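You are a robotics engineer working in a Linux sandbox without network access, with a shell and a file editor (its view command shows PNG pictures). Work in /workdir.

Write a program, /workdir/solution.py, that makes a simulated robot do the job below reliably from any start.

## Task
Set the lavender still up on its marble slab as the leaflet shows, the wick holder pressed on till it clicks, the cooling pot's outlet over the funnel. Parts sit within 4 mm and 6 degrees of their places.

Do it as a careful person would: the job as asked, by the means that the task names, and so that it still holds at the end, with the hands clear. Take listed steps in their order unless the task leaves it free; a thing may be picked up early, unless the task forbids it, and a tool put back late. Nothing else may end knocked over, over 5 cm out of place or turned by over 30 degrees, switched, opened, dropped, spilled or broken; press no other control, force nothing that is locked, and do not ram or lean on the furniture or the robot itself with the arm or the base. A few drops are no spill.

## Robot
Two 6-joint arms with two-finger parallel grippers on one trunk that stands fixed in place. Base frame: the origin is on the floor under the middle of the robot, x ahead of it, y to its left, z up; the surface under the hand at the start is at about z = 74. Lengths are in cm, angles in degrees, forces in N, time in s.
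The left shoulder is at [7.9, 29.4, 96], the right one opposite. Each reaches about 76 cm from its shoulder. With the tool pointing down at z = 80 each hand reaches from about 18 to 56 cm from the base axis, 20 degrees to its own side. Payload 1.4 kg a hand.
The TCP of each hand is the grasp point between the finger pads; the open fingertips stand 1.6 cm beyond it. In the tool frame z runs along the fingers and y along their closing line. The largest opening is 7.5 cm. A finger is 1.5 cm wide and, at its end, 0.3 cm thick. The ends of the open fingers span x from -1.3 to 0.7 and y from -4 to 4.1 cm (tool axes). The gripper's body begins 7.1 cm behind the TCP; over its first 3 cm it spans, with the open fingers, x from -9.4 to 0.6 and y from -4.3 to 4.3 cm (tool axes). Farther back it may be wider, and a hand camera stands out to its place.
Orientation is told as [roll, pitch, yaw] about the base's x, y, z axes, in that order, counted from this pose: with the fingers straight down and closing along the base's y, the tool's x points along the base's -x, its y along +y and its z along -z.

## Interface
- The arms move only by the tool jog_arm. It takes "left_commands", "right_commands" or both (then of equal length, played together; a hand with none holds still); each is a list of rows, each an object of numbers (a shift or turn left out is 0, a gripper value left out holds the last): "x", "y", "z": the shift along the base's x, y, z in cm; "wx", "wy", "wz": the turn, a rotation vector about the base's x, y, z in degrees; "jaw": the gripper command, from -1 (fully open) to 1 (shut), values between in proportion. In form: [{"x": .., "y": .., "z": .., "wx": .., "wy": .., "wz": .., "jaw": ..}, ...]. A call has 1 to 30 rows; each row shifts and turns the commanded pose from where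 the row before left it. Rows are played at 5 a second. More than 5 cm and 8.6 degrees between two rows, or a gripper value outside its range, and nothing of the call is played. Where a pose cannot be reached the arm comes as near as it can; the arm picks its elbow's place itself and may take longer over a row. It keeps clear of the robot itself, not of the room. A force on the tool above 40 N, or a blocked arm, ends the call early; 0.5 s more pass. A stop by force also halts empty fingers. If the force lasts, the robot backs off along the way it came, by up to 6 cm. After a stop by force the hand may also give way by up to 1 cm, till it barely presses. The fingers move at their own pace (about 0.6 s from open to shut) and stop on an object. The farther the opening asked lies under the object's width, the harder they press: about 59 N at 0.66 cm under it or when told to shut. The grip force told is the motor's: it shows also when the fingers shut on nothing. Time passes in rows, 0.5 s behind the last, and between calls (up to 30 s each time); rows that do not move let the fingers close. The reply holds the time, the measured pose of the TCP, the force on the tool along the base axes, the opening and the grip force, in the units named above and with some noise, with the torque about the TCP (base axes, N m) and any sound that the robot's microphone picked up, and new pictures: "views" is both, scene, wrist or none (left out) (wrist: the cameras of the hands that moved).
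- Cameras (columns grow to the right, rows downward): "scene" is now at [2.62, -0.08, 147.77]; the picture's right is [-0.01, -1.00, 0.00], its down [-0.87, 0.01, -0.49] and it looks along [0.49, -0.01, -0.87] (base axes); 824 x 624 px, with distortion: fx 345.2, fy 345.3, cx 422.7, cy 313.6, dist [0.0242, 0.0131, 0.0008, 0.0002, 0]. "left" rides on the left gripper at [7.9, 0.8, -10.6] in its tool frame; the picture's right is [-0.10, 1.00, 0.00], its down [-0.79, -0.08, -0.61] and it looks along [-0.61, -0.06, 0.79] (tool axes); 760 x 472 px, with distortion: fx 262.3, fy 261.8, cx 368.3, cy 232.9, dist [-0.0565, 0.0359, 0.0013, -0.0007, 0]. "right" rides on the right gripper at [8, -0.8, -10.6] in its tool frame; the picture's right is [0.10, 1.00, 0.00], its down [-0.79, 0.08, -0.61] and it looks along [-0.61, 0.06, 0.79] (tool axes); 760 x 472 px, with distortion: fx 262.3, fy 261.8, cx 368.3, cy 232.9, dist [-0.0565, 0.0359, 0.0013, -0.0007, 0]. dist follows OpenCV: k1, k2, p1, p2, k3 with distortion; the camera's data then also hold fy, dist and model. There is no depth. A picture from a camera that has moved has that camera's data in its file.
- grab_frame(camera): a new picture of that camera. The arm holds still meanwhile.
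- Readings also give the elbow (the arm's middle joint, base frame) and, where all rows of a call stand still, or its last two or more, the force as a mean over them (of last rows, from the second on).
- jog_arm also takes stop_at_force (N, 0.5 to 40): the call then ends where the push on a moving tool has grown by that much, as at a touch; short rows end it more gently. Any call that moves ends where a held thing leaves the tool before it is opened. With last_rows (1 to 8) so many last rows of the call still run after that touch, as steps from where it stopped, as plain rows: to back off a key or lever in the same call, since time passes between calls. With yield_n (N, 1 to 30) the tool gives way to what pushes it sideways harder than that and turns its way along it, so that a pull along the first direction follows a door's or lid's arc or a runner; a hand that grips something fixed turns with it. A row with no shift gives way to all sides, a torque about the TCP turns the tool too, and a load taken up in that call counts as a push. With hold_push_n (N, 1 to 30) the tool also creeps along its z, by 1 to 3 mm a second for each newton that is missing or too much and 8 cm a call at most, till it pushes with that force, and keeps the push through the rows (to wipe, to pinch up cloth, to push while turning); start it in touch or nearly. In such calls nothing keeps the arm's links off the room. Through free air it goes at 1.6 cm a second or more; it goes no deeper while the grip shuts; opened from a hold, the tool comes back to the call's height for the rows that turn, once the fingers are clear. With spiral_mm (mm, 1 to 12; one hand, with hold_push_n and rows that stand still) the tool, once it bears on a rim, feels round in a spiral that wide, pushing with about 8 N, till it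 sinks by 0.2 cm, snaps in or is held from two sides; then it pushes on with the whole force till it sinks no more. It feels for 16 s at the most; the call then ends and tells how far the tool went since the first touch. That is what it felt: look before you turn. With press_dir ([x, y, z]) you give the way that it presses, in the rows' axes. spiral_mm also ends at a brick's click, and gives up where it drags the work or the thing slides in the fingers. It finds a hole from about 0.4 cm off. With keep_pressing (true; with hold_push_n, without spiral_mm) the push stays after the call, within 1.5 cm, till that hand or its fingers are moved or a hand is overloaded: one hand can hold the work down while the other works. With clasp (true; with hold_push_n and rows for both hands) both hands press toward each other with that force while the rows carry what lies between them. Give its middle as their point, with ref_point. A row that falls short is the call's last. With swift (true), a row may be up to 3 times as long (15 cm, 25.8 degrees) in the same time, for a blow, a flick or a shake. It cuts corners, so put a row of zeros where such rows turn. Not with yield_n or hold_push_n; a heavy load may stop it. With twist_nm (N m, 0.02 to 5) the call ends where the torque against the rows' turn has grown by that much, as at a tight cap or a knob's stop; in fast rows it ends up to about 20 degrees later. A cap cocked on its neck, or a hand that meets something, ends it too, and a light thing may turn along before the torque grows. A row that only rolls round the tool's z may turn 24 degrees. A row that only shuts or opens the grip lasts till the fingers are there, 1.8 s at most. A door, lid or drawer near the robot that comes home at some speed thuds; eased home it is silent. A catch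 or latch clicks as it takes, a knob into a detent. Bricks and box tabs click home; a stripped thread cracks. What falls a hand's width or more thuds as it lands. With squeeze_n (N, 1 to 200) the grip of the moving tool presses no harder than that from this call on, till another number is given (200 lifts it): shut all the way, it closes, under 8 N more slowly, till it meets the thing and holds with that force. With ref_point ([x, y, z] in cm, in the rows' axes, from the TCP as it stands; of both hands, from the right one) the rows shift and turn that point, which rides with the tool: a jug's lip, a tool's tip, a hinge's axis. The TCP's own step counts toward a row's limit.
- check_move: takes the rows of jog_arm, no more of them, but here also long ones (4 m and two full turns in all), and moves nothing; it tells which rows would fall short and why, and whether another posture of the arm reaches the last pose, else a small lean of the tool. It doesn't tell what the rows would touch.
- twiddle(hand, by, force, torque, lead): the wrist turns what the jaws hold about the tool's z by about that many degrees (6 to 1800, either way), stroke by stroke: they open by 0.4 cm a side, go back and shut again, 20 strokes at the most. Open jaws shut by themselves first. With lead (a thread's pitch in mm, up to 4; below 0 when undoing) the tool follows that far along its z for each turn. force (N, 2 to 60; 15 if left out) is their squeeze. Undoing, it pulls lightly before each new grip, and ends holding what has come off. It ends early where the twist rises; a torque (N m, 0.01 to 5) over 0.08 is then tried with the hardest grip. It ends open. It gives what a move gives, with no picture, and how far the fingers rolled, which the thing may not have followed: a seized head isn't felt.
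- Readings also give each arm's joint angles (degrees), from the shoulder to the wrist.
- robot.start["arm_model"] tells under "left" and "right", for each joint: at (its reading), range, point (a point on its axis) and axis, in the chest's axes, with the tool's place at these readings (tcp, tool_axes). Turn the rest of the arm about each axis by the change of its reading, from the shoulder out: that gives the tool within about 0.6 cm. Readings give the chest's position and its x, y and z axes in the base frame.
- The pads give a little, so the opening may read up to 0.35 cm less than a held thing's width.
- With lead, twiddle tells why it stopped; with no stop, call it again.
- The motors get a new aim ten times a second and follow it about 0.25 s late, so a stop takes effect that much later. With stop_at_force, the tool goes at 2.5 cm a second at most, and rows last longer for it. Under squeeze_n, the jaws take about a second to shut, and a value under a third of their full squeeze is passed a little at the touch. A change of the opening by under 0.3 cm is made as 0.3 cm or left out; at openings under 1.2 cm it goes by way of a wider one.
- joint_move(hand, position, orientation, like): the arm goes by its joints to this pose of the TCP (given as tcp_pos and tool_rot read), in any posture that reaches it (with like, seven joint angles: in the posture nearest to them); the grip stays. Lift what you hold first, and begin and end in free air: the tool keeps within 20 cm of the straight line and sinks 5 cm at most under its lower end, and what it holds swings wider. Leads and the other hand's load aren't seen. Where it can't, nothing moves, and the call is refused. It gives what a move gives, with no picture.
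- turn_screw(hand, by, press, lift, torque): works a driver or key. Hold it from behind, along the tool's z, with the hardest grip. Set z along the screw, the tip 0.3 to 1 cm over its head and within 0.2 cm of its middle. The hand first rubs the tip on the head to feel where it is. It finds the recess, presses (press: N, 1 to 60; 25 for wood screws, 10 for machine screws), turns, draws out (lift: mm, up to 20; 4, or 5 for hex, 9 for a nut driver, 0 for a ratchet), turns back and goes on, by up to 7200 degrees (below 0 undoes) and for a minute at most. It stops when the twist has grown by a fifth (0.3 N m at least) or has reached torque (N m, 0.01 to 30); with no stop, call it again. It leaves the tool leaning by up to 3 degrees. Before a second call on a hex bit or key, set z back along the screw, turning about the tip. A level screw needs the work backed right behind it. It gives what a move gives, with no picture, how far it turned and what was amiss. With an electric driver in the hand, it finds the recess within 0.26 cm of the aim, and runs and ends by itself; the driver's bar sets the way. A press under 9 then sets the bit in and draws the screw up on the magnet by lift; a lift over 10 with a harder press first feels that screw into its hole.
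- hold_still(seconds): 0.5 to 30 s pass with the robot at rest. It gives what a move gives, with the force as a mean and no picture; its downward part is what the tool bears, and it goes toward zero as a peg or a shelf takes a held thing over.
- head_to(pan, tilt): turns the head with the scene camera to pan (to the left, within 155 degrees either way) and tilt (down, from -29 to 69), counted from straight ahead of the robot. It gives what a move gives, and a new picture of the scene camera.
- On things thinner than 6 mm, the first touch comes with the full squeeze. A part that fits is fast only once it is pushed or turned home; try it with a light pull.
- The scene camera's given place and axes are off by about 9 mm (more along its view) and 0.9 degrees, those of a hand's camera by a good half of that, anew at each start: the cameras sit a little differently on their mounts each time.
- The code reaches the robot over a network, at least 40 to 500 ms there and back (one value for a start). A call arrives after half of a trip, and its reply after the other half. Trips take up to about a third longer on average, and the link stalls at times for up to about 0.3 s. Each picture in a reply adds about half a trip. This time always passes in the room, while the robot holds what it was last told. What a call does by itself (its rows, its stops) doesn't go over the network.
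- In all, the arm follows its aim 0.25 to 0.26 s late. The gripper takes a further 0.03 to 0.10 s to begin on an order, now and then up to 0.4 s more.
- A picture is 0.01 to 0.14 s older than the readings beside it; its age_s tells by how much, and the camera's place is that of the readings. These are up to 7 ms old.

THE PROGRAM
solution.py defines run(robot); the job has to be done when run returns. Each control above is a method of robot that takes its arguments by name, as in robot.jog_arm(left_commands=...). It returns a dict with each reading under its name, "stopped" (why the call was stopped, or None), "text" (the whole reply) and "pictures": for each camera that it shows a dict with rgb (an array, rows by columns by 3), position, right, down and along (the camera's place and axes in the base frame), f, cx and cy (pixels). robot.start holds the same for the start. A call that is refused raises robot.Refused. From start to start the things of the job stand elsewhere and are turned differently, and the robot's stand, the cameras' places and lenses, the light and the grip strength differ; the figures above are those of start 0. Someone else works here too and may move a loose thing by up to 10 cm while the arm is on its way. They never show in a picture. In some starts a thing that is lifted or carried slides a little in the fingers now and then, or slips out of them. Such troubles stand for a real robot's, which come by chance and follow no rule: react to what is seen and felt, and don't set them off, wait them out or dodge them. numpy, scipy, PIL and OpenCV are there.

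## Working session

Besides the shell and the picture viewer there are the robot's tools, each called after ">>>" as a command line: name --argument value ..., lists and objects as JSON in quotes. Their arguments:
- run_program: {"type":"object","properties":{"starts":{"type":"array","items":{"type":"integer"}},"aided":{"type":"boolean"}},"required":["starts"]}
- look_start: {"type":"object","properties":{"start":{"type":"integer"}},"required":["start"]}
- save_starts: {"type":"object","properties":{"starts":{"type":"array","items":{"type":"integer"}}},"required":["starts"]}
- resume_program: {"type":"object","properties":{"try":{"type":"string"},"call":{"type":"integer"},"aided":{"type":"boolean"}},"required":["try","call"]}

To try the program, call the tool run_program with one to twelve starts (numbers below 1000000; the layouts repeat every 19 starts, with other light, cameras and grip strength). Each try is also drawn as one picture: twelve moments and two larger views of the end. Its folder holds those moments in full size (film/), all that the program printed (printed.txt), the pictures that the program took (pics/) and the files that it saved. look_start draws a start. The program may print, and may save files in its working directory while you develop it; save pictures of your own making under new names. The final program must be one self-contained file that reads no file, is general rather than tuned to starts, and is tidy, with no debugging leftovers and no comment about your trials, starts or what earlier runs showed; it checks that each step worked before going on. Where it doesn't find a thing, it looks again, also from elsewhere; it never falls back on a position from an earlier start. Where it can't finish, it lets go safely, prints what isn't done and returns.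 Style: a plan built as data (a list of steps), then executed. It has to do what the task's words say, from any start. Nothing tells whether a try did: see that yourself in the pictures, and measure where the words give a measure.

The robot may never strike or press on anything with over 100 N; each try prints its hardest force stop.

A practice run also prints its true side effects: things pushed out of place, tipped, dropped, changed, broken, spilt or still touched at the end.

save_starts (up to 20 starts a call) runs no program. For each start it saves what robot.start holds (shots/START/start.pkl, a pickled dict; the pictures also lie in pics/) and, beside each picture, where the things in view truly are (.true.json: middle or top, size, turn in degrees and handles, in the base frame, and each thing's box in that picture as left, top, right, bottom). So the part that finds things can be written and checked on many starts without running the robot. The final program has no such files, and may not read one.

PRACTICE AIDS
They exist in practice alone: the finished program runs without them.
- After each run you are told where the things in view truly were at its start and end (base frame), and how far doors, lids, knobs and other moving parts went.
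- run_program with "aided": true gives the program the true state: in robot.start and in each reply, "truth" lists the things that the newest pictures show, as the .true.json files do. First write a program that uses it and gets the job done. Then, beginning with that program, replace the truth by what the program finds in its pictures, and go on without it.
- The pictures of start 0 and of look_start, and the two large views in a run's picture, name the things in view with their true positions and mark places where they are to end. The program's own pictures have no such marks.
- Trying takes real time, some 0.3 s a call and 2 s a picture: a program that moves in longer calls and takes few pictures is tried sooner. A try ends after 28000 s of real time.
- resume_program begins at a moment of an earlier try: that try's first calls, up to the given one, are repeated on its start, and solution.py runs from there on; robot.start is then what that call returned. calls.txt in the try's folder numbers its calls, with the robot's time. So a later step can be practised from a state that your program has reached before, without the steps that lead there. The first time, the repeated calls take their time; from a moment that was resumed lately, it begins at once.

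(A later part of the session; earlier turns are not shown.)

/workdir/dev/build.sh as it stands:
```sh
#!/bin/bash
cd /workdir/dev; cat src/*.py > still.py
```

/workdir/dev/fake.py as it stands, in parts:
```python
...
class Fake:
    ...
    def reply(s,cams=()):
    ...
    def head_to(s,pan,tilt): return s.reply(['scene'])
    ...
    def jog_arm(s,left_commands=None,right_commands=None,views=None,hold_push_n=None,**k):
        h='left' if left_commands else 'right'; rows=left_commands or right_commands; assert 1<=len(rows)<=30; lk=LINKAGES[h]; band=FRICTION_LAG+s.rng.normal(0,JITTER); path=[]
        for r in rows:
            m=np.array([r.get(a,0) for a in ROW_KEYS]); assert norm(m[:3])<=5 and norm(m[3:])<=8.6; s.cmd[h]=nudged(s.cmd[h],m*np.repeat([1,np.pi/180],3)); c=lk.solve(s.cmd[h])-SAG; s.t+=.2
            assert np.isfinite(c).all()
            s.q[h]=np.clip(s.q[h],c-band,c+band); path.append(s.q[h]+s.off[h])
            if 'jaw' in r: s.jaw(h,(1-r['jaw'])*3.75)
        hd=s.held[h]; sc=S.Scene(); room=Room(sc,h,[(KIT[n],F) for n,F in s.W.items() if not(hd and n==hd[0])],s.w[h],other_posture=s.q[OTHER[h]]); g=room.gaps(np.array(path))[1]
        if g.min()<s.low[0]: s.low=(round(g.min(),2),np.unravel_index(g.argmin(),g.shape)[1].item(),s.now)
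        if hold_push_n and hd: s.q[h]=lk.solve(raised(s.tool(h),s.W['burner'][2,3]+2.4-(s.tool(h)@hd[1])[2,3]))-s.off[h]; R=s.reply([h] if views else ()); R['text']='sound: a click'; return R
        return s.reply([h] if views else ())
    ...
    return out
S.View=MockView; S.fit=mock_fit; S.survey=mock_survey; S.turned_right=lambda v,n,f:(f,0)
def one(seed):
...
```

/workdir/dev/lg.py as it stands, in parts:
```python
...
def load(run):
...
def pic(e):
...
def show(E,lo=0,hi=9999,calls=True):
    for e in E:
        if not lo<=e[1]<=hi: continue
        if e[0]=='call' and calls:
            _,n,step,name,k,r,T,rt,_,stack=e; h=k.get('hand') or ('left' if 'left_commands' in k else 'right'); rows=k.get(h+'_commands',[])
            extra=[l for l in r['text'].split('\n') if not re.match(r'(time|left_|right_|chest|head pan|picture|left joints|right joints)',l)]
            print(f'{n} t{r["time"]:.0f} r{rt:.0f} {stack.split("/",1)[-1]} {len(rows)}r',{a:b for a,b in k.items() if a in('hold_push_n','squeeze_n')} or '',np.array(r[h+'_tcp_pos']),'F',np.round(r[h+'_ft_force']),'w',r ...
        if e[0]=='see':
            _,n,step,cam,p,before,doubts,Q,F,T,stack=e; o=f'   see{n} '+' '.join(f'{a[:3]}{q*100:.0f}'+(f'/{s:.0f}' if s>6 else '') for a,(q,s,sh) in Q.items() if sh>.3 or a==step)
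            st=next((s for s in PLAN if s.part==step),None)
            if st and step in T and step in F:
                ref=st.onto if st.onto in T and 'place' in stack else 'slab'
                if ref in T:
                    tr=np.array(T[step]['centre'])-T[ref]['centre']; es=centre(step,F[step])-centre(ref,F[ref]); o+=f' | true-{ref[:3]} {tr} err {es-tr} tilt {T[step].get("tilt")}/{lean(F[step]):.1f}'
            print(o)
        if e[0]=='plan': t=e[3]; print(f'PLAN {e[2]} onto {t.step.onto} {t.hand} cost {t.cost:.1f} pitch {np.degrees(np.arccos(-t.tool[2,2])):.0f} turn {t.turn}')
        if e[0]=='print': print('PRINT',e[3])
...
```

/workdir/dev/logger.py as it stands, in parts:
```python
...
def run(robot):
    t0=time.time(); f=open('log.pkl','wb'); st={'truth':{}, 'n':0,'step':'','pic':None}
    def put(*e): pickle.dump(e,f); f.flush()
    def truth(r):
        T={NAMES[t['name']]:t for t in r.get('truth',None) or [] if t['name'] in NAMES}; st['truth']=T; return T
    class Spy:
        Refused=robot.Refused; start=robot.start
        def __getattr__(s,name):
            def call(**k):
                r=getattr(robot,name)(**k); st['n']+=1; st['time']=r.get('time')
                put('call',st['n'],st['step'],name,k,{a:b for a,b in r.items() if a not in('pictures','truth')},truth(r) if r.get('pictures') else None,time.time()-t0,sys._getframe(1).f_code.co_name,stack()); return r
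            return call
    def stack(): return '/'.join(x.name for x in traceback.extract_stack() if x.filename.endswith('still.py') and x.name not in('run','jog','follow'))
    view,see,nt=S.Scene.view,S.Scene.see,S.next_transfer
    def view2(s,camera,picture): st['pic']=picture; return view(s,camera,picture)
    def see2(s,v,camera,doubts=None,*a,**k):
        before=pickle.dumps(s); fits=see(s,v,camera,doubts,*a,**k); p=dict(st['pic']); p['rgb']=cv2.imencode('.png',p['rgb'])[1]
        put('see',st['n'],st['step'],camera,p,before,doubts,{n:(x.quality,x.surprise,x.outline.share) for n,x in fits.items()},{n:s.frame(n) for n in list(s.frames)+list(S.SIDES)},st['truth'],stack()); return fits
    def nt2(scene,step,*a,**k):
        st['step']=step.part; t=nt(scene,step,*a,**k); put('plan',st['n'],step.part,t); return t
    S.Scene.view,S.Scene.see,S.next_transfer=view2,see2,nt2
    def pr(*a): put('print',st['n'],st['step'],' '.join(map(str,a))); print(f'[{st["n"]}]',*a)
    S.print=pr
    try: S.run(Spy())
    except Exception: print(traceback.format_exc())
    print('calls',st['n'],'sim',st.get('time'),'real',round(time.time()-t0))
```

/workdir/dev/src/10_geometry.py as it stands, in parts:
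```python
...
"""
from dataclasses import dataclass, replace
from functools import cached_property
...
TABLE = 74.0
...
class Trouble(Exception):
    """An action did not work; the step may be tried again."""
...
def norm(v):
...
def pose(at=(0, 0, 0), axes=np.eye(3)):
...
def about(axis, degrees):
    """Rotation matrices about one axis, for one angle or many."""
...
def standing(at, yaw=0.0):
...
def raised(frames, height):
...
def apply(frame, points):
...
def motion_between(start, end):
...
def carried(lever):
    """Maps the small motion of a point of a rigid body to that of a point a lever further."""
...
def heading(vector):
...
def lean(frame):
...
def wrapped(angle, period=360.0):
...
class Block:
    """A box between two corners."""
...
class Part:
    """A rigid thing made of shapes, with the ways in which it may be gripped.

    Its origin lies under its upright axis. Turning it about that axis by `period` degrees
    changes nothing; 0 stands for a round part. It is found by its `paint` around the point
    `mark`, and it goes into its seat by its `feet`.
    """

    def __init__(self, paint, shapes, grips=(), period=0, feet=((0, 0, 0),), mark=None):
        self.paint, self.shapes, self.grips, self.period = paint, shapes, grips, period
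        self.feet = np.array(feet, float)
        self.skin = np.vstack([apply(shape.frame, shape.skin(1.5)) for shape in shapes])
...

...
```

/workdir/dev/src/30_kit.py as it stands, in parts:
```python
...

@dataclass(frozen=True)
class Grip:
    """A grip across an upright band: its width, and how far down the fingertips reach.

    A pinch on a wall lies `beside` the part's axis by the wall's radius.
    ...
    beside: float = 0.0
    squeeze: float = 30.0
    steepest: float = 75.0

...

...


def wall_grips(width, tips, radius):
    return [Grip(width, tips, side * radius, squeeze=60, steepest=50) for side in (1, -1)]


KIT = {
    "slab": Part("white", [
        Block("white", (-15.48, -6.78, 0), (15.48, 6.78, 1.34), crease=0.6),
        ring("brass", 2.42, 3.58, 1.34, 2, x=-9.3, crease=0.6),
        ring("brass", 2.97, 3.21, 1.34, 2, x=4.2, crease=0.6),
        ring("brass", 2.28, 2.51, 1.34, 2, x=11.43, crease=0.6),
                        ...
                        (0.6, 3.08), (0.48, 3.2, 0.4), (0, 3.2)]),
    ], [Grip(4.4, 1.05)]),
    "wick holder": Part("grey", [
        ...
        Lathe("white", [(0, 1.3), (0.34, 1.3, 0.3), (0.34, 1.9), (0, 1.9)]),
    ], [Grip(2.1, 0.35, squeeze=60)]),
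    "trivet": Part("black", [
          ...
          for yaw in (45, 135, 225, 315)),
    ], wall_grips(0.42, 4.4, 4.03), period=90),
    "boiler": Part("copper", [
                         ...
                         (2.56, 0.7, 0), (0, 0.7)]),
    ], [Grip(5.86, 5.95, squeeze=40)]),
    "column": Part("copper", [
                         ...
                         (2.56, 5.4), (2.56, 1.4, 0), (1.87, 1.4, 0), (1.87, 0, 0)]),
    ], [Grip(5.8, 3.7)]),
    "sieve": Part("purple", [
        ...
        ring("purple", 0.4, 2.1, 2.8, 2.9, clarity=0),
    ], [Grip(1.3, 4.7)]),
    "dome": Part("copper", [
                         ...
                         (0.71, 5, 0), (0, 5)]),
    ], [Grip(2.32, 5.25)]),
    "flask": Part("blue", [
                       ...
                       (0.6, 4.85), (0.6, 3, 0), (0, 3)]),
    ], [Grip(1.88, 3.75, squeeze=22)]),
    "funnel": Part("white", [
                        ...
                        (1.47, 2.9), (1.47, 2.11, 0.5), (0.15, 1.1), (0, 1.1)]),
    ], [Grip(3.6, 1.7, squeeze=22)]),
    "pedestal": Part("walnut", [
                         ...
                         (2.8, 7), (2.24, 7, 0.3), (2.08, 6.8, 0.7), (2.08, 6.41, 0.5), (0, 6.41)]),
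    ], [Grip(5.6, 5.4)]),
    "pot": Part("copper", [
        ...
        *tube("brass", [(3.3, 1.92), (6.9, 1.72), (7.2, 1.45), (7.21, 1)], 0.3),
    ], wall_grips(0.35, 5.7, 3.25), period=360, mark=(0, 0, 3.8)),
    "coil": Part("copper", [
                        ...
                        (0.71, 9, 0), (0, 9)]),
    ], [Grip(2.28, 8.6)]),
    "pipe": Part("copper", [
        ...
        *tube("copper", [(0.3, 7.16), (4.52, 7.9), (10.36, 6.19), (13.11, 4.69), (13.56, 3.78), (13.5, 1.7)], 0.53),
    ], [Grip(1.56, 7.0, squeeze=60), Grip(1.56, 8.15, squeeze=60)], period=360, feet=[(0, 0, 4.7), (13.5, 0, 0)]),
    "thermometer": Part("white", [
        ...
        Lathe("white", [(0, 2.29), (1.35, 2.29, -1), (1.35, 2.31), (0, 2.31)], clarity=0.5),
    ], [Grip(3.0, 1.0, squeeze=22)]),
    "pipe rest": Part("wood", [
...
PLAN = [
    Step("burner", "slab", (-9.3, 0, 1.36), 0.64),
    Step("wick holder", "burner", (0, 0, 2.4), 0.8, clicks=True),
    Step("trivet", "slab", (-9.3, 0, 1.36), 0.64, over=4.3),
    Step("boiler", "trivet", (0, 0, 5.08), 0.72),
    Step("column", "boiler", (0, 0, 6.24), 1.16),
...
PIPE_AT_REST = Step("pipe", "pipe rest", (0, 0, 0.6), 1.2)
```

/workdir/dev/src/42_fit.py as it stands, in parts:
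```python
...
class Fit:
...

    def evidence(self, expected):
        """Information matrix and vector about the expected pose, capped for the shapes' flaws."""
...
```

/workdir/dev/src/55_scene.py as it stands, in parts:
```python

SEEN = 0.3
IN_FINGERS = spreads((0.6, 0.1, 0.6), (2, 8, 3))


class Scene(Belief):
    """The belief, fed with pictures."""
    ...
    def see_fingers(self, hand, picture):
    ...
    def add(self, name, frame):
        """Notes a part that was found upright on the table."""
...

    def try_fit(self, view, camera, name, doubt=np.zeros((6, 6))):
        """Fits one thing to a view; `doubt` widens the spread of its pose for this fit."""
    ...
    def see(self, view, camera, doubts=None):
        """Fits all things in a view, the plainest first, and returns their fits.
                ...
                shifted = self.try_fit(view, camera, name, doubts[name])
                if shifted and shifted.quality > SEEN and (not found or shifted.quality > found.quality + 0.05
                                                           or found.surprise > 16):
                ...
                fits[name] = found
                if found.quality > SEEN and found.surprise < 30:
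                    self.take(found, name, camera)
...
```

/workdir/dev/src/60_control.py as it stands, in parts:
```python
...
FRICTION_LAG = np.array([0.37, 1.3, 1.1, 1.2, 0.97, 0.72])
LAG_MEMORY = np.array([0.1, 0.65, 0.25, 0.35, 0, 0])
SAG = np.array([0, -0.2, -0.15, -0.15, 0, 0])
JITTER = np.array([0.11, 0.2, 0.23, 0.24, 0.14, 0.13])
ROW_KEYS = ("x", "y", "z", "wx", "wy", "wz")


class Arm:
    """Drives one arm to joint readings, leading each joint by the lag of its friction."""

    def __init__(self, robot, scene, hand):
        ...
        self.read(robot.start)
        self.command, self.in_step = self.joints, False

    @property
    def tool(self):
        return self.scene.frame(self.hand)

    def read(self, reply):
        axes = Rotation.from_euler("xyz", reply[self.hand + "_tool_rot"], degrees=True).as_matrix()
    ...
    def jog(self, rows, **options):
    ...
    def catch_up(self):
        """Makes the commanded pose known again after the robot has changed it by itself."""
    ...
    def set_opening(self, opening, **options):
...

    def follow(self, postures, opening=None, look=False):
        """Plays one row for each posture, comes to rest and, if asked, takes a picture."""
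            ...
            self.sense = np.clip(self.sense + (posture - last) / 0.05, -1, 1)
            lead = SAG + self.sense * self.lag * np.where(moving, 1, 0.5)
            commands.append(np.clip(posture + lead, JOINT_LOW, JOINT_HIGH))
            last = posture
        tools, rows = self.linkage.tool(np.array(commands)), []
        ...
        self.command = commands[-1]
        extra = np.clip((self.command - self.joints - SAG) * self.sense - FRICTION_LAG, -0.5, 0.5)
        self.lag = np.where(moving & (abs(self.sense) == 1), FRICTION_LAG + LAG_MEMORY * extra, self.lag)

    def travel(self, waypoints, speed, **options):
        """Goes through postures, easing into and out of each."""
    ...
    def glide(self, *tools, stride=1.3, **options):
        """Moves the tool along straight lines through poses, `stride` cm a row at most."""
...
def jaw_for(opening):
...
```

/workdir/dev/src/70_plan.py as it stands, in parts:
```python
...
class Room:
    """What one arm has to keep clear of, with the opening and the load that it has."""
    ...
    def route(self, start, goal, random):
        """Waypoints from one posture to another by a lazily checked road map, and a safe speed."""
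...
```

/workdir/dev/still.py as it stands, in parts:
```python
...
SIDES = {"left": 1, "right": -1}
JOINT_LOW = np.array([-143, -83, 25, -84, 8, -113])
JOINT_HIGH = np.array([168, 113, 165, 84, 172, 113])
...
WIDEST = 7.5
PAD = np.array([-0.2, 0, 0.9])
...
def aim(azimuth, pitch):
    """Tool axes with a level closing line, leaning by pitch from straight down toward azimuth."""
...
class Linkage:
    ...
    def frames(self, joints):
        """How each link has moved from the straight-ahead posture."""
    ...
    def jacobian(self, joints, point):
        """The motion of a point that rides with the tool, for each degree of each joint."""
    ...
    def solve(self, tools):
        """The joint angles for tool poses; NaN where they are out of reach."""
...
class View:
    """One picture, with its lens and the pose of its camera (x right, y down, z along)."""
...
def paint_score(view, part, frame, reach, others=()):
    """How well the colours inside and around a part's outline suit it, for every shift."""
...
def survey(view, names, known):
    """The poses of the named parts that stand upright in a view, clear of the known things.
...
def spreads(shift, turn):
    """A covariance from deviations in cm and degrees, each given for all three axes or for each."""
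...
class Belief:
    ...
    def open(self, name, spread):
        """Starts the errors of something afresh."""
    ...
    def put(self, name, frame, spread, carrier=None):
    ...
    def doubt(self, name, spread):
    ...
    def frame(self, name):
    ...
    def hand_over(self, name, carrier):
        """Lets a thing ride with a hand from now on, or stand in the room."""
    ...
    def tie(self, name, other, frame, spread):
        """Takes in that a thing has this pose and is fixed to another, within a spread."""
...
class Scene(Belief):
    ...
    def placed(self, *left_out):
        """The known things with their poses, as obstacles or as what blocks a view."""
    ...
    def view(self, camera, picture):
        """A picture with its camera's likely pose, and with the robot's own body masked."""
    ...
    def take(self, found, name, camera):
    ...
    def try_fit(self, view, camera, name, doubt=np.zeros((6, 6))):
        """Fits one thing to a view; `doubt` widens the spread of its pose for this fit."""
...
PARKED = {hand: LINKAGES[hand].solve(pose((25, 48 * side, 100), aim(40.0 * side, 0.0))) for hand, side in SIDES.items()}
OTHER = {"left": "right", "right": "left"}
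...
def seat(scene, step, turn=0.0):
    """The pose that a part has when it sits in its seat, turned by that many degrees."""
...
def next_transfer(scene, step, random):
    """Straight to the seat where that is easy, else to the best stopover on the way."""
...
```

View /workdir/pics/a.png

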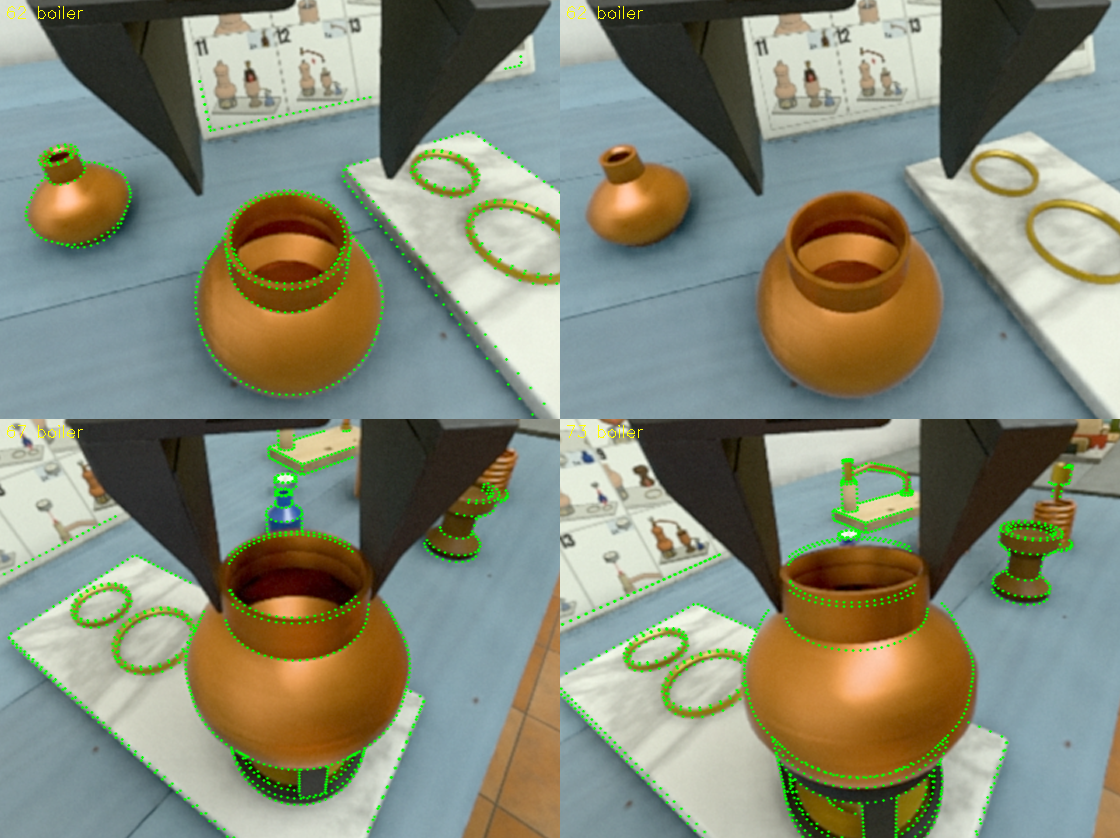

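```bash
cd /workdir/dev; export OMP_NUM_THREADS=1 OPENBLAS_NUM_THREADS=1; cat > t5.py <<'E'
from sv import *
import time
E=load('010_start3')
for n in (67,68,73):
    e=next(e for e in E if e[0]=='see' and e[1]==n); sc=pickle.loads(e[5]); v=sc.view(e[3],pic(e)); name='boiler'
    for m in ('slab','trivet'):
        f=sc.try_fit(v,e[3],m); sc.take(f,m,e[3])
    C=carried(sc.frames[name][:3,3]-PAD)
    for tag,D in (('none',np.zeros((6,6))),('old',IN_FINGERS),('pivot',C@IN_FINGERS@C.T),('pivot2',C@spreads((0.15,0.05,0.15),(1,10,2))@C.T),('pivot3',C@spreads((0.4,0.08,0.4),(1.5,9,2))@C.T)):
        t=time.time(); f=sc.try_fit(v,e[3],name,D); T=sc.frame('left')
        rel=np.linalg.inv(T)@f.frame; m=motion_between(sc.frames[name],rel); m=carried(PAD-sc.frames[name][:3,3])@m
        print(n,tag,round(f.quality,2),round(f.surprise,1),round(lean(f.frame),1),m[:3],np.degrees(m[3:]),round(time.time()-t,2), 'paint',paint_score(v,KIT[name],f.frame,0,sc.placed(name)))
E
python t5.py
```

```text
67 none 0.39 1.5 2.3 [-0.01  0.02  0.04] [-0.23  0.31  0.  ] 0.03 paint [[0.95]]
67 old 0.45 0.2 3.2 [-0.01  0.02  0.09] [-0.11  1.29  0.01] 0.14 paint [[0.96]]
67 pivot 0.45 0.1 3.2 [-0.01  0.02  0.09] [-0.13  1.27  0.05] 0.13 paint [[0.96]]
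67 pivot2 0.45 0.4 3.2 [-0.    0.02  0.08] [-0.1   1.25  0.12] 0.09 paint [[0.96]]
67 pivot3 0.45 0.1 3.2 [-0.    0.02  0.09] [-0.12  1.25  0.05] 0.1 paint [[0.96]]
68 none 0.14 2.8 0.8 [ 0.01 -0.03  0.1 ] [ 0.12  0.29 -0.02] 0.09 paint [[0.92]]
68 old 0.44 2.8 9.0 [-0.26 -0.02  0.03] [-0.34  8.46  0.48] 0.13 paint [[0.91]]
68 pivot 0.5 1.8 10.7 [-0.19 -0.   -0.02] [-0.45 10.15  0.58] 0.11 paint [[0.93]]
68 pivot2 0.51 2.6 10.3 [-0.16  0.01 -0.08] [-0.55  9.76  0.76] 0.06 paint [[0.93]]
68 pivot3 0.51 1.6 10.8 [-0.2 -0.  -0. ] [-0.39 10.25  0.55] 0.1 paint [[0.93]]
73 none 0.11 0.7 0.9 [-0.05 -0.01  0.07] [ 0.14  0.32 -0.04] 0.03 paint [[0.88]]
73 old 0.26 2.0 3.1 [ 0.25  0.03 -0.12] [0.17 4.01 0.9 ] 0.11 paint [[0.87]]
73 pivot 0.52 1.3 7.7 [-0.04  0.02 -0.07] [-0.5   8.65 -0.12] 0.07 paint [[0.9]]
73 pivot2 0.52 1.2 7.6 [-0.04  0.02 -0.07] [-0.5   8.63 -0.15] 0.05 paint [[0.9]]
73 pivot3 0.53 1.1 7.6 [-0.04  0.02 -0.07] [-0.49  8.62 -0.12] 0.06 paint [[0.9]]
```

```bash
cd /workdir/dev; export OMP_NUM_THREADS=1 OPENBLAS_NUM_THREADS=1; python - <<'E'
import re
def sub(path,a,b,n=1):
    s=open(path).read(); assert s.count(a)>=1,(path,a); open(path,'w').write(s.replace(a,b) if n==0 else s.replace(a,b,n))
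p='src/60_control.py'
sub(p,'''JITTER = np.array([0.11, 0.2, 0.23, 0.24, 0.14, 0.13])
''','''JITTER = np.array([0.11, 0.2, 0.23, 0.24, 0.14, 0.13])
STIFFNESS = np.radians([80, 80, 80, 10, 10, 10])
''')
sub(p,'''    """Drives one arm to joint readings, leading each joint by the lag of its friction."""
''','''    """Drives one arm to joint readings, leading each joint by the lag of its friction and its load."""
''')
sub(p,'''        self.command, self.in_step = self.joints, False

    @property''','''        self.command, self.in_step = self.joints, False
        self.bear(0)

    @property''')
sub(p,'''    def read(self, reply):''','''    def bear(self, load, point=PAD, doubt=0.0):
        """Sets the weight in N that hangs on a point of the tool; below 0, the tool presses down.

        While there is doubt about it, it is learned from how far the moves fall short.
        """
        self.load, self.load_point, self.load_variance = load, point, doubt ** 2

    def give(self, joints):
        """The degrees by which each joint has to be led for each newton of load."""
        point = apply(self.linkage.tool(joints), self.load_point)[0]
        return np.degrees(self.linkage.jacobian(joints, point)[2]) / 100 / STIFFNESS

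    def read(self, reply):''')
sub(p,'''            lead = SAG + self.sense * self.lag * np.where(moving, 1, 0.5)
            commands.append(np.clip(posture + lead, JOINT_LOW, JOINT_HIGH))
''','''            give = self.give(posture)
            lead = SAG + self.load * give + self.sense * self.lag * np.where(moving, 1, 0.5)
            commands.append(np.clip(posture + lead, JOINT_LOW, JOINT_HIGH))
''')
sub(p,'''        extra = np.clip((self.command - self.joints - SAG) * self.sense - FRICTION_LAG, -0.5, 0.5)
        self.lag = np.where(moving & (abs(self.sense) == 1), FRICTION_LAG + LAG_MEMORY * extra, self.lag)
''','''        slid = moving & (abs(self.sense) == 1)
        gain = self.load_variance * give * slid / (1.5 * JITTER) ** 2
        self.load += gain @ (last - self.joints) / (1 + gain @ give)
        self.load_variance /= 1 + gain @ give
        extra = (self.command - self.joints - SAG - self.load * give) * self.sense - FRICTION_LAG
        self.lag = np.where(slid, FRICTION_LAG + LAG_MEMORY * np.clip(extra, -0.5, 0.5), self.lag)
''')
E
grep -n "snap" -r ../runs/010_start*/printed.txt | head -3; python - <<'E'
import sys; sys.path.insert(0,'/workdir/dev')
from lg import *
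E=load('010_start0')
for e in E:
    if e[0]=='call' and (e[5]['stopped'] or 'snap' in e[5]['text']): print(e[1],e[5]['text'],[k for k in e[5]])
show(E,48,60)
E
```

```text
40 time: 121.0
left_tcp_pos: [42.15, 7.19, 79.05]
left_tool_rot: [-0.3, -17.8, -32.4]
left_ft_force: [-11.3, 7.3, 30.7]
left_mean force: [-10.13, 6.15, 24.67]
left_wrist_torque: [0.15, 0.0, 0.01]
left_gripper_width: 1.98
left_grasp_force: 59.6
left_joint angles: [32.1, 38.1, 0.0, 98.0, 26.1, 89.6, -0.3]
left_elbow: [21.49, 20.32, 116.8]
right_tcp_pos: [25.09, -48.47, 100.35]
right_tool_rot: [-0.1, -0.9, -40.0]
right_ft_force: [0.2, -0.5, 0.1]
right_mean force: [0.95, -0.7, -0.5]
right_wrist_torque: [0.05, -0.06, -0.05]
right_gripper_width: 7.5
right_grasp_force: 0.1
right_joint angles: [-43.4, 7.5, 0.0, 91.1, 80.5, 90.1, -3.4]
right_elbow: [9.93, -33.7, 122.2]
left joints allow a turn about the tool's z of: [120.0, -120.0]
chest position: [-0.06, 0.01, 95.98]
chest axes: [[1.0, 0.0, 0.0007], [0.0, 1.0, -0.0001], [-0.0007, 0.0001, 1.0]]
head pan, tilt: [0.1, 57.0]
heard: snap ['stopped', 'text', 'time', 'left_tcp_pos', 'left_tool_rot', 'left_ft_force', 'left_mean force', 'left_wrist_torque', 'left_gripper_width', 'left_grasp_force', 'left_joint angles', 'left_elbow', 'right_tcp_pos', 'right_tool_rot', 'right_ft_force', 'right_mean force', 'right_wrist_torque', 'right_gripper_width', 'right_grasp_force', 'right_joint angles', 'right_elbow', "left joints allow a turn about the tool's z of", 'chest position', 'chest axes', 'head pan, tilt', 'heard']
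48 time: 138.8
left_tcp_pos: [47.03, 31.04, 84.34]
left_tool_rot: [1.9, -16.4, -15.8]
left_ft_force: [0.1, -0.6, -3.4]
left_wrist_torque: [-0.03, -0.07, 0.05]
left_gripper_width: 0.0
left_grasp_force: 45.5
left_joint angles: [-0.9, 30.2, 0.0, 97.4, 36.1, 87.1, -16.0]
left_elbow: [21.3, 30.2, 118.8]
right_tcp_pos: [25.07, -48.47, 100.41]
right_tool_rot: [-0.2, -1.1, -40.0]
right_ft_force: [1.6, -0.2, -0.5]
right_wrist_torque: [-0.02, -0.04, -0.04]
right_gripper_width: 7.5
right_grasp_force: 0.3
right_joint angles: [-43.4, 7.4, 0.0, 91.1, 80.5, 90.1, -3.4]
right_elbow: [9.93, -33.7, 122.2]
left joints allow a turn about the tool's z of: [100.0, -140.0]
chest position: [-0.0, 0.0, 96.0]
chest axes: [[1.0, 0.0, 0.0], [0.0, 1.0, 0.0], [0.0, 0.0, 1.0]]
head pan, tilt: [0.1, 57.0]
stopped in row 6 (left hand): the held thing left the tool; the commanded pose is now the measured one ['stopped', 'text', 'time', 'left_tcp_pos', 'left_tool_rot', 'left_ft_force', 'left_wrist_torque', 'left_gripper_width', 'left_grasp_force', 'left_joint angles', 'left_elbow', 'right_tcp_pos', 'right_tool_rot', 'right_ft_force', 'right_wrist_torque', 'right_gripper_width', 'right_grasp_force', 'right_joint angles', 'right_elbow', "left joints allow a turn about the tool's z of", 'chest position', 'chest axes', 'head pan, tilt', 'stopped in row 6 (left hand)']
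48 t139 r602 pick/glide 7r  [47.03 31.04 84.34] F [ 0. -1. -3.] w 0.0 stopped in row 6 (left hand): the held thing left the tool; the commanded pose is now the measured one
PRINT Stopped: the left arm was stopped: stopped in row 6 (left hand): the held thing left the tool; the commanded pose is now the measured one
```

```bash
cd /workdir/dev; export OMP_NUM_THREADS=1 OPENBLAS_NUM_THREADS=1; python - <<'E'
def sub(path,a,b,n=1):
    s=open(path).read(); assert s.count(a)>=1,(path,a); open(path,'w').write(s.replace(a,b) if n==0 else s.replace(a,b,n))
p='src/10_geometry.py'
sub(p,'''`mark`, and it goes into its seat by its `feet`.''','''`mark`, and it goes into its seat by its `feet`. Its `weight` is in N.''')
sub(p,'''def __init__(self, paint, shapes, grips=(), period=0, feet=((0, 0, 0),), mark=None):
        self.paint, self.shapes, self.grips, self.period = paint, shapes, grips, period''','''def __init__(self, paint, shapes, grips=(), weight=0.0, period=0, feet=((0, 0, 0),), mark=None):
        self.paint, self.shapes, self.grips, self.weight, self.period = paint, shapes, grips, weight, period''')
p='src/30_kit.py'
sub(p,'squeeze: float = 30.0','squeeze: float = 60.0')
sub(p,'side * radius, squeeze=60, steepest=50','side * radius, steepest=50')
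for a,b in [('[Grip(4.4, 1.05)]','[Grip(4.4, 1.05)], weight=1.0'),('[Grip(2.1, 0.35, squeeze=60)]','[Grip(2.1, 0.35)], weight=0.2'),('wall_grips(0.42, 4.4, 4.03),','wall_grips(0.42, 4.4, 4.03), weight=1.2,'),
 ('[Grip(5.86, 5.95, squeeze=40)]','[Grip(5.86, 5.95)], weight=2.8'),('[Grip(5.8, 3.7)]','[Grip(5.8, 3.7)], weight=1.0'),('[Grip(1.3, 4.7)]','[Grip(1.3, 4.7)], weight=0.4'),('[Grip(2.32, 5.25)]','[Grip(2.32, 5.25)], weight=1.2'),
 ('[Grip(1.88, 3.75, squeeze=22)]','[Grip(1.88, 3.75, squeeze=22)], weight=0.6'),('[Grip(3.6, 1.7, squeeze=22)]','[Grip(3.6, 1.7, squeeze=22)], weight=0.15'),('[Grip(5.6, 5.4)]','[Grip(5.6, 5.4)], weight=1.0'),
 ('wall_grips(0.35, 5.7, 3.25),','wall_grips(0.35, 5.7, 3.25), weight=1.8,'),('[Grip(2.28, 8.6)]','[Grip(2.28, 8.6)], weight=1.2'),('[Grip(1.56, 7.0, squeeze=60), Grip(1.56, 8.15, squeeze=60)],','[Grip(1.56, 7.0), Grip(1.56, 8.15)], weight=0.9,'),('[Grip(3.0, 1.0, squeeze=22)]','[Grip(3.0, 1.0, squeeze=22)], weight=0.2')]: sub(p,a,b)
p='src/55_scene.py'
sub(p,'''IN_FINGERS = spreads((0.6, 0.1, 0.6), (2, 8, 3))
''','')
sub(p,'''    def try_fit(self''','''    def slip(self, name, shift, turn):
        """The spread of a held part's pose that comes of its sliding and turning between the pads."""
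        lever = carried(self.frames[name][:3, 3] - PAD)
        return lever @ spreads(shift, turn) @ lever.T

    def try_fit(self''')
E
cat > src/80_job.py <<'E'


# ------------------------------------------------------------------------------------ the job

# Tool poses from which the left hand surveys its side of the table: x, y, z, azimuth, pitch.
VANTAGES = [(38, 26, 101, -20, 10), (49, 40, 97, 35, 30), (43, 6, 99, -55, 35), (33, 22, 95, 25, -10)]
UNSEEN_TABLE = Part("table", [Block("table", (26, -60, TABLE), (90, 60, TABLE + 13)),
                              Block("table", (60, -45, TABLE), (90, 45, TABLE + 30))])
SHOVED = spreads((1.0, 1.0, 0), (0, 0, 0))
SETTLED = spreads(0.3, (5, 5, 2))
PATIENCE = 6


class Job:
    """Works through the plan with both arms, one at a time."""

    def __init__(self, robot):
        self.robot, self.scene, self.random = robot, Scene(), np.random.default_rng(0)
        self.arms = {hand: Arm(robot, self.scene, hand) for hand in SIDES}
        self.missing, self.done = set(KIT), []

    # Moving about.

    def held(self, arm):
        return next((name for name in self.scene.things if self.scene.carriers[name] == arm.hand), None)

    def go(self, arm, posture, opening=None, look=False):
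        """Takes an arm, with what it holds, to a posture along a free route."""
        if not arm.in_step:
            arm.catch_up()
        held = self.held(arm)
        load = apply(self.scene.frames[held], KIT[held].skin) if held else np.zeros((0, 3))
        things = self.scene.placed(held) if "leaflet" in self.scene.things else [(UNSEEN_TABLE, np.eye(4))]
        room = Room(self.scene, arm.hand, things, max(arm.opening, opening or 0), load, self.arms[OTHER[arm.hand]].joints)
        arm.travel(*room.route(arm.joints, posture, self.random), opening=opening, look=look)

    def park(self, arm):
        if abs(arm.joints - PARKED[arm.hand]).max() > 4:
            self.go(arm, PARKED[arm.hand])

    # Looking.

    def study(self, arm, doubts=None):
        """Learns from the picture that came with the arm's last move."""
        camera = arm.hand + " camera"
        return self.scene.see(self.scene.view(camera, arm.reply["pictures"][arm.hand]), camera, doubts)

    def sight(self, arm, name, doubt):
        """Studies the last picture, which has to show the named part unless that is hidden."""
        found = self.study(arm, {name: doubt}).get(name)
        if found and not found.convincing:
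            self.missing.add(name)
            raise Trouble(f"the {name} is not where it should be")

    def watch(self, arm):
        """Studies the last picture for how the held part lies in the fingers."""
        name = self.held(arm)
        self.scene.doubt(name, self.scene.slip(name, 0.03, (0.3, 0.5, 0.3)))
        self.study(arm, {name: self.scene.slip(name, (0.5, 0.08, 0.5), (1.5, 9, 2))})

    def search(self, camera, picture):
        """Looks all over a picture for the missing parts."""
        scene, view = self.scene, self.scene.view(camera, picture)
        known = {name: scene.frame(name) for name in scene.things if name not in self.missing}
        found = survey(view, [name for name in KIT if name in self.missing and name != "pipe"], known)
        if "pipe" in self.missing and "pipe rest" in {**known, **found}:
            found["pipe"] = {**known, **found}["pipe rest"] @ pose(PIPE_AT_REST.seat)
        for name, frame in found.items():
            scene.add(name, frame)
        self.missing -= found.keys()
        scene.see(view, camera)

    def search_from_head(self):
        for arm in self.arms.values():
            self.park(arm)
        picture = self.robot.head_to(pan=0, tilt=57)["pictures"]["scene"]
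        if "head" not in self.scene.frames:
            self.scene.put("head", View(picture).eye, spreads((0.7, 0.7, 0.9), 0.7))
        self.search("head", picture)

    def tour(self, arm):
        """Takes a hand to each of its vantages, and yields the pictures that it takes there."""
        side = SIDES[arm.hand]
        self.park(self.arms[OTHER[arm.hand]])
        for x, y, z, azimuth, pitch in VANTAGES:
            try:
                self.go(arm, arm.posture(pose((x, y * side, z), aim(float(azimuth * side), float(pitch)))), WIDEST, True)
            except Trouble:
                continue
            yield arm.reply["pictures"][arm.hand]

    def find_missing(self):
        """Looks for the missing parts with the head, and then from the hands' vantages."""
        self.search_from_head()
        for arm in self.arms.values():
            pictures = self.tour(arm)
            while self.missing and (picture := next(pictures, None)):
                self.search(arm.hand + " camera", picture)
        if self.missing:
            raise Trouble("not found: " + ", ".join(sorted(self.missing)))

    def get_to_know(self):
        """Finds the parts, and the errors of each arm from how the table looks to its camera."""
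        for arm in self.arms.values():
            self.scene.see_fingers(arm.hand, self.robot.start["pictures"][arm.hand])
        self.search_from_head()
        for arm in self.arms.values():
            for picture in self.tour(arm):
                self.scene.see_fingers(arm.hand, picture)
                self.search(arm.hand + " camera", picture)

    # Taking and giving.

    def pick(self, arm, transfer):
        name, grip, scene = transfer.step.part, transfer.grip, self.scene
        part, planned = KIT[name], scene.frame(name)

        def tool(lift):
            return raised(scene.frame(name) @ transfer.tool, lift)

        self.park(self.arms[OTHER[arm.hand]])
        self.go(arm, arm.posture(tool(transfer.rise)), grip.opening, look=True)
        self.sight(arm, name, SHOVED)
        if norm(apply(scene.frame(name), part.feet) - apply(planned, part.feet)).max() > 1:
            raise Trouble(f"the {name} has been moved")
        arm.glide(tool(transfer.rise - 1), tool(0.7), look=True)
        self.sight(arm, name, SHOVED / 10)
        arm.glide(tool(0), stride=0.5)
        arm.trim(tool(0), PAD, np.array([1, 1, 0.8, 3, 3, 3]), 0.17, tries=2)
        arm.set_opening(0, squeeze_n=grip.squeeze)
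        if not -0.5 < arm.opening - grip.width < 0.35:
            raise Trouble(f"the fingers did not close on the {name} as they should")
        scene.hand_over(name, arm.hand)
        scene.doubt(name, scene.slip(name, (0.05, 0.15, 0.05), (1.5, 1, 1.5)))
        arm.bear(part.weight, apply(scene.frames[name], part.middle)[0], doubt=0.4 + 0.2 * part.weight)
        arm.glide(raised(arm.tool, 1.2), raised(arm.tool, transfer.rise), look=True)
        self.watch(arm)

    def place(self, arm, transfer):
        step, scene = transfer.step, self.scene
        name, feet = step.part, KIT[step.part].feet
        weights = np.r_[1, 1, 0.45, 3, 3, 0.5 + 2.5 * bool(KIT[name].period)]
        weights[3:] += norm(feet[-1] - feet[0]) / 3

        def tool(lift):
            return raised(seat(scene, step, transfer.turn), lift) @ np.linalg.inv(scene.frames[name])

        def trim(lift, tolerance, tries):
            return arm.trim(tool(lift), apply(scene.frames[name], feet).mean(0), weights, tolerance, tries)

        def height():
            return (apply(scene.frame(name), feet) - apply(seat(scene, step, transfer.turn), feet))[:, 2].max()

        self.go(arm, arm.posture(tool(step.approach)), look=True)
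        self.watch(arm)
        for _ in range(3):
            arm.glide(tool(step.approach - 0.7), tool(step.depth + 0.6), look=True)
            arm.bear(arm.load, arm.load_point)
            self.watch(arm)
            trim(step.depth + 0.35, 0.11, 4)
            for lift in np.r_[np.arange(step.depth - 0.9, 0.8, -2.0), 0]:
                arm.glide(tool(lift), stride=0.5, look=lift == 0)
                if lift and height() > lift + 0.5:
                    break
                if lift:
                    trim(lift, 0.15, 2)
            else:
                self.watch(arm)
                if height() > 0.15:
                    arm.glide(tool(-0.15), stride=0.5)
                if height() < 0.27 + step.depth * step.clicks:
                    break
            arm.glide(raised(arm.tool, step.approach - 0.7 - height()))
        else:
            raise Trouble(f"the {name} does not go into its seat")
        if step.clicks:
            self.press(arm, step)
        self.release(arm, transfer.grip.opening, transfer.rise)
        self.sight(arm, name, SETTLED)

    def press(self, arm, step):
        """Presses the held part down, ever harder, till it clicks; then takes the push back."""
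        resting, point = arm.joints, self.scene.frames[step.part][:3, 3]
        home = raised(arm.tool, seat(self.scene, step)[2, 3] - self.scene.frame(step.part)[2, 3])
        for force in (8, 14, 19, 23, 27, 31, 35):
            arm.push(resting, force, point)
            if arm.reply.get("heard") or arm.reply["stopped"]:
                break
        clicked = arm.reply.get("heard")
        arm.bear(0)
        arm.follow(np.array([arm.posture(home)] * 2))
        if not clicked:
            raise Trouble(f"the {step.part} did not click")

    def release(self, arm, opening, rise):
        """Lets the held part's weight rest on what is under it, opens and draws the hand up."""
        name = self.held(arm)
        self.scene.hand_over(name, None)
        self.scene.doubt(name, spreads(0.08, (1, 1, 0.5 * bool(KIT[name].period))))
        if arm.load > 0.5:
            arm.push(arm.joints, 0, arm.load_point)
        arm.bear(0)
        arm.set_opening(opening)
        arm.glide(raised(arm.tool, rise), look=True)

    def sits_right(self, step):
        if step.part in self.missing:
            return False
        frame, goal, part = self.scene.frame(step.part), seat(self.scene, step), KIT[step.part]
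        turn = wrapped(heading(frame[:3, 0]) - heading(goal[:3, 0]), part.period or 1)
        off = apply(frame, part.feet) - apply(goal, part.feet)
        return norm(off[:, :2]).max() < 0.38 and abs(off[:, 2]).max() < 0.3 and max(lean(frame), abs(turn)) < 5

    def recover(self, arm):
        """Leaves the hand empty and in free air."""
        name = self.held(arm)
        if name and arm.opening > min(grip.width for grip in KIT[name].grips) / 2:
            self.set_down(arm)
            return
        if name:
            fallen = self.scene.frame(name)
            self.scene.add(name, standing((*fallen[:2, 3], TABLE), heading(fallen[:3, 0])))
            self.missing.add(name)
        arm.bear(0)
        arm.set_opening(min(arm.opening + 1.5, WIDEST))
        arm.glide(raised(arm.tool, 5))

    def set_down(self, arm):
        raise Trouble("cannot set it down")

    def carry_out(self, step):
        """Does one step of the plan, going on from wherever a mishap leaves its part."""
        for _ in range(PATIENCE):
            if self.missing:
                self.find_missing()
            transfer = next_transfer(self.scene, step, self.random)
            arm = self.arms[transfer.hand]
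            try:
                self.pick(arm, transfer)
                self.place(arm, transfer)
            except Trouble as trouble:
                print(f"Trying again: {trouble}.")
                self.recover(arm)
            if self.sits_right(step):
                goal = standing(seat(self.scene, step)[:3, 3], heading(self.scene.frame(step.part)[:3, 0]))
                self.scene.tie(step.part, step.onto, goal, spreads((0.15, 0.15, 0.05), (0.5, 0.5, 10)))
                return
        raise Trouble(f"the {step.part} does not get to its place")


def run(robot):
    job = Job(robot)
    try:
        job.get_to_know()
        for step in PLAN:
            job.carry_out(step)
            job.done.append(step)
        for arm in job.arms.values():
            job.park(arm)
    except Trouble as trouble:
        print("Stopped:", trouble)
E
python - <<'E'
def sub(path,a,b,n=1):
    s=open(path).read(); assert s.count(a)>=1,(path,a); open(path,'w').write(s.replace(a,b) if n==0 else s.replace(a,b,n))
p='src/60_control.py'
s=open(p).read()
a=s.index('    def follow('); b=s.index('    def travel(')
s=s[:a]+'''    def lead(self, posture, moving=True):
        """The command that brings the joints to a posture."""
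        lead = SAG + self.load * self.give(posture) + self.sense * self.lag * np.where(moving, 1, 0.5)
        return np.clip(posture + lead, JOINT_LOW, JOINT_HIGH)

    def play(self, commands, opening=None, look=False):
        """Plays one row for each command, comes to rest and, if asked, takes a picture."""
        tools, rows = self.linkage.tool(np.array([self.command, *commands])), []
        for start, end in zip(tools, tools[1:]):
            motion = motion_between(start, end) * np.repeat([1, np.degrees(1)], 3)
            count = int(max(norm(motion[:3]) / 4.9, norm(motion[3:]) / 8.4)) + 1
            rows += [dict(zip(ROW_KEYS, map(float, motion / count))) for _ in range(count)]
        rows += [{"z": 0.0}] * (1 + look)
        if opening is not None:
            rows[0]["jaw"] = jaw_for(opening)
        self.command = commands[-1]
        for begin in range(0, len(rows), 30):
            self.jog(rows[begin:begin + 30], **({"views": "wrist"} if look and begin + 30 >= len(rows) else {}))

    def push(self, posture, force, point):
        """Presses straight down with a point of the tool, on what it rests on in that posture."""
        self.bear(-force, point)
        self.play(np.linspace(self.command, self.lead(posture), 4)[1:])

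    def follow(self, postures, **options):
        """Goes through postures, one a row, and learns from how far the joints fall short."""
        moving = abs(postures - self.joints).max(0) > 0.04
        commands, last = [], self.joints
        for posture in postures:
            self.sense = np.clip(self.sense + (posture - last) / 0.05, -1, 1)
            commands.append(self.lead(posture, moving))
            last = posture
        self.play(commands, **options)
        slid, give = moving & (abs(self.sense) == 1), self.give(last)
        gain = self.load_variance * give * slid / (1.5 * JITTER) ** 2
        self.load += gain @ (last - self.joints) / (1 + gain @ give)
        self.load_variance /= 1 + gain @ give
        extra = (self.command - self.joints - SAG - self.load * give) * self.sense - FRICTION_LAG
        self.lag = np.where(slid, FRICTION_LAG + LAG_MEMORY * np.clip(extra, -0.5, 0.5), self.lag)

'''+s[b:]
open(p,'w').write(s)
sub('src/80_job.py','''        for force in (8, 14, 19, 23, 27, 31, 35):
            arm.push(resting, force, point)
            if arm.reply.get("heard") or arm.reply["stopped"]:
                break
        clicked''','''        with suppress(Trouble):
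            for force in (8, 14, 19, 23, 27, 31, 35):
                arm.push(resting, force, point)
                if arm.reply.get("heard"):
                    break
        clicked''')
sub('src/10_geometry.py','from dataclasses','from contextlib import suppress\nfrom dataclasses')
p='src/42_fit.py'
sub(p,'''    def evidence(self''','''    @property
    def convincing(self):
        return self.quality > SEEN

    def evidence(self''')
sub(p,'''

@dataclass
class Fit''','''

SEEN = 0.22


@dataclass
class Fit''')
sub('src/55_scene.py','SEEN = 0.3\n\n\n','')
sub('src/55_scene.py','shifted and shifted.quality > SEEN and','shifted and shifted.convincing and')
sub('src/55_scene.py','if found.quality > SEEN and found.surprise < 30','if found.quality > 0.3 and found.surprise < 30')
E
./build.sh; head -c 300 src/55_scene.py; python -c "import still"
```

```text
class Scene(Belief):
    """The belief, fed with pictures."""

    def __init__(self):
        super().__init__()
        self.openings = dict.fromkeys(SIDES, WIDEST)
        self.things = []

    def placed(self, *left_out):
        """The known things with their poses, as obstacles or as what bl
```

```bash
cd /workdir/dev; export OMP_NUM_THREADS=1 OPENBLAS_NUM_THREADS=1; python - <<'E'
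def sub(path,a,b,n=1):
    s=open(path).read(); assert s.count(a)>=1,(path,a); open(path,'w').write(s.replace(a,b) if n==0 else s.replace(a,b,n))
sub('fake.py','''S.View=MockView;''','''def mock_push(a,posture,force,point): a.bear(-force,point); a.reply['heard']='snap'
S.Arm.push=mock_push
S.View=MockView;''')
sub('fake.py','''c=lk.solve(s.cmd[h])-SAG; s.t+=.2''','''c=lk.solve(s.cmd[h])-SAG; s.t+=.2
            if s.held[h] and np.isfinite(c).all(): c=c-KIT[s.held[h][0]].weight*np.degrees(lk.jacobian(c,apply(s.tool(h)@s.held[h][1],KIT[s.held[h][0]].middle)[0])[2])/100/STIFFNESS''')
sub('logger.py','''    S.Scene.view,S.Scene.see,S.next_transfer=view2,see2,nt2
''','''    S.Scene.view,S.Scene.see,S.next_transfer=view2,see2,nt2
    fo=S.Arm.follow
    def fo2(a,postures,**k):
        q0,l0,lag=a.joints,a.load,a.lag; fo(a,postures,**k); put('follow',st['n'],st['step'],dict(h=a.hand,q0=q0,goal=postures[-1],q=a.joints,cmd=a.command,sense=a.sense,load0=l0,load=a.load,give=a.give(a.joints),lag=lag,stack=stack()))
    S.Arm.follow=fo2
''')
sub('logger.py',"def stack(): return '/'.join(x.name for x in traceback.extract_stack() if x.filename.endswith('still.py') and x.name not in('run','jog','follow'))","def stack(): return '/'.join(x.name for x in traceback.extract_stack() if x.filename.endswith('still.py') and x.name not in('run','jog','follow','play'))")
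sub('lg.py','''        if e[0]=='plan':''','''        if e[0]=='follow' and calls and e[3]['load']!=e[3]['load0']: print(f"   load {e[3]['load']:.2f}")
        if e[0]=='plan':''')
E
cat > ../solution.py <<'E'
import sys; sys.path.insert(0,'/workdir/dev')
from logger import run
E
timeout 550 python fake.py 0 1 2 3 5 6 10 14 17 18
```

```text
0 bul15 wil15 trl15 bol15 col25 sil25 dol35 flr15 fur15 per25 por25 cor35 pir42 thr42 | sim 457 calls 217 pics 110 cpu 52 low (np.float64(0.08), 41, 'wick holder')
1 bul25 wil25 trl25 bol35 col35 sil42 dol42 flr15 fur15 per25 por25 cor25 pir56 thr50 | sim 448 calls 209 pics 109 cpu 51 low (np.float64(-0.33), 0, 'burner')
2 bul25 wil15 trl15 bol25 bol25 col25 sil35 dol35 flr25 [Stopped: no arm can take the funnel to its place] | sim 291 calls 141 pics 74 cpu 34 low (np.float64(0.03), 41, 'dome')
3 bul25 wil15 trl15 bol25 col25 sil25 dol35 flr42 fur42 per25 por35 cor42 pir47 thr35 | sim 454 calls 216 pics 109 cpu 55 low (np.float64(-0.17), 41, 'burner')
5 bur15 wir25 wir15 trr15 bor35 col56 sir25 dol61 flr42 fur25 per15 por15 cor70 pi*r25 pir47 thr35 | sim 540 calls 246 pics 125 cpu 82 low (np.float64(-0.36), 0, 'wick holder')
6 bul35 wil35 trr42 bol42 col47 sil50 dol52 flr15 fur47 per15 por25 cor35 pi*r42 pir54 thr47 | sim 484 calls 218 pics 116 cpu 64 low (np.float64(0.14), 0, 'wick holder')
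10 bul25 wil42 trl25 bol25 col42 sir35 dol35 flr15 fur15 per15 po*r50(4) por42 cor25 pir42 [Stopped: no arm can take the thermometer to its place] | sim 455 calls 223 pics 109 cpu 55 low (np.float64(-0.22), 41, 'burner')
14 bur15 wil25 trl25 bor47 [Trying again: no free way for the arm.] [Stopped: cannot set it down] | sim 145 calls 64 pics 35 cpu 23 low (np.float64(-0.21), 0, 'wick holder')
17 bul15 wil50(4) trr25 bol25 col25 sil35 dol35 flr47(6) fur35 per15 por15 cor25 pir42 thr42 | sim 470 calls 217 pics 109 cpu 63 low (np.float64(0.23), 43, 'flask')
18 bul42 wil15 wir15 trl15 bol25 col25 sil35 dol35 flr25 fur25 per15 por25 cor35 pir35 thr35 | sim 477 calls 224 pics 116 cpu 62 low (np.float64(-0.34), 0, 'wick holder')
```

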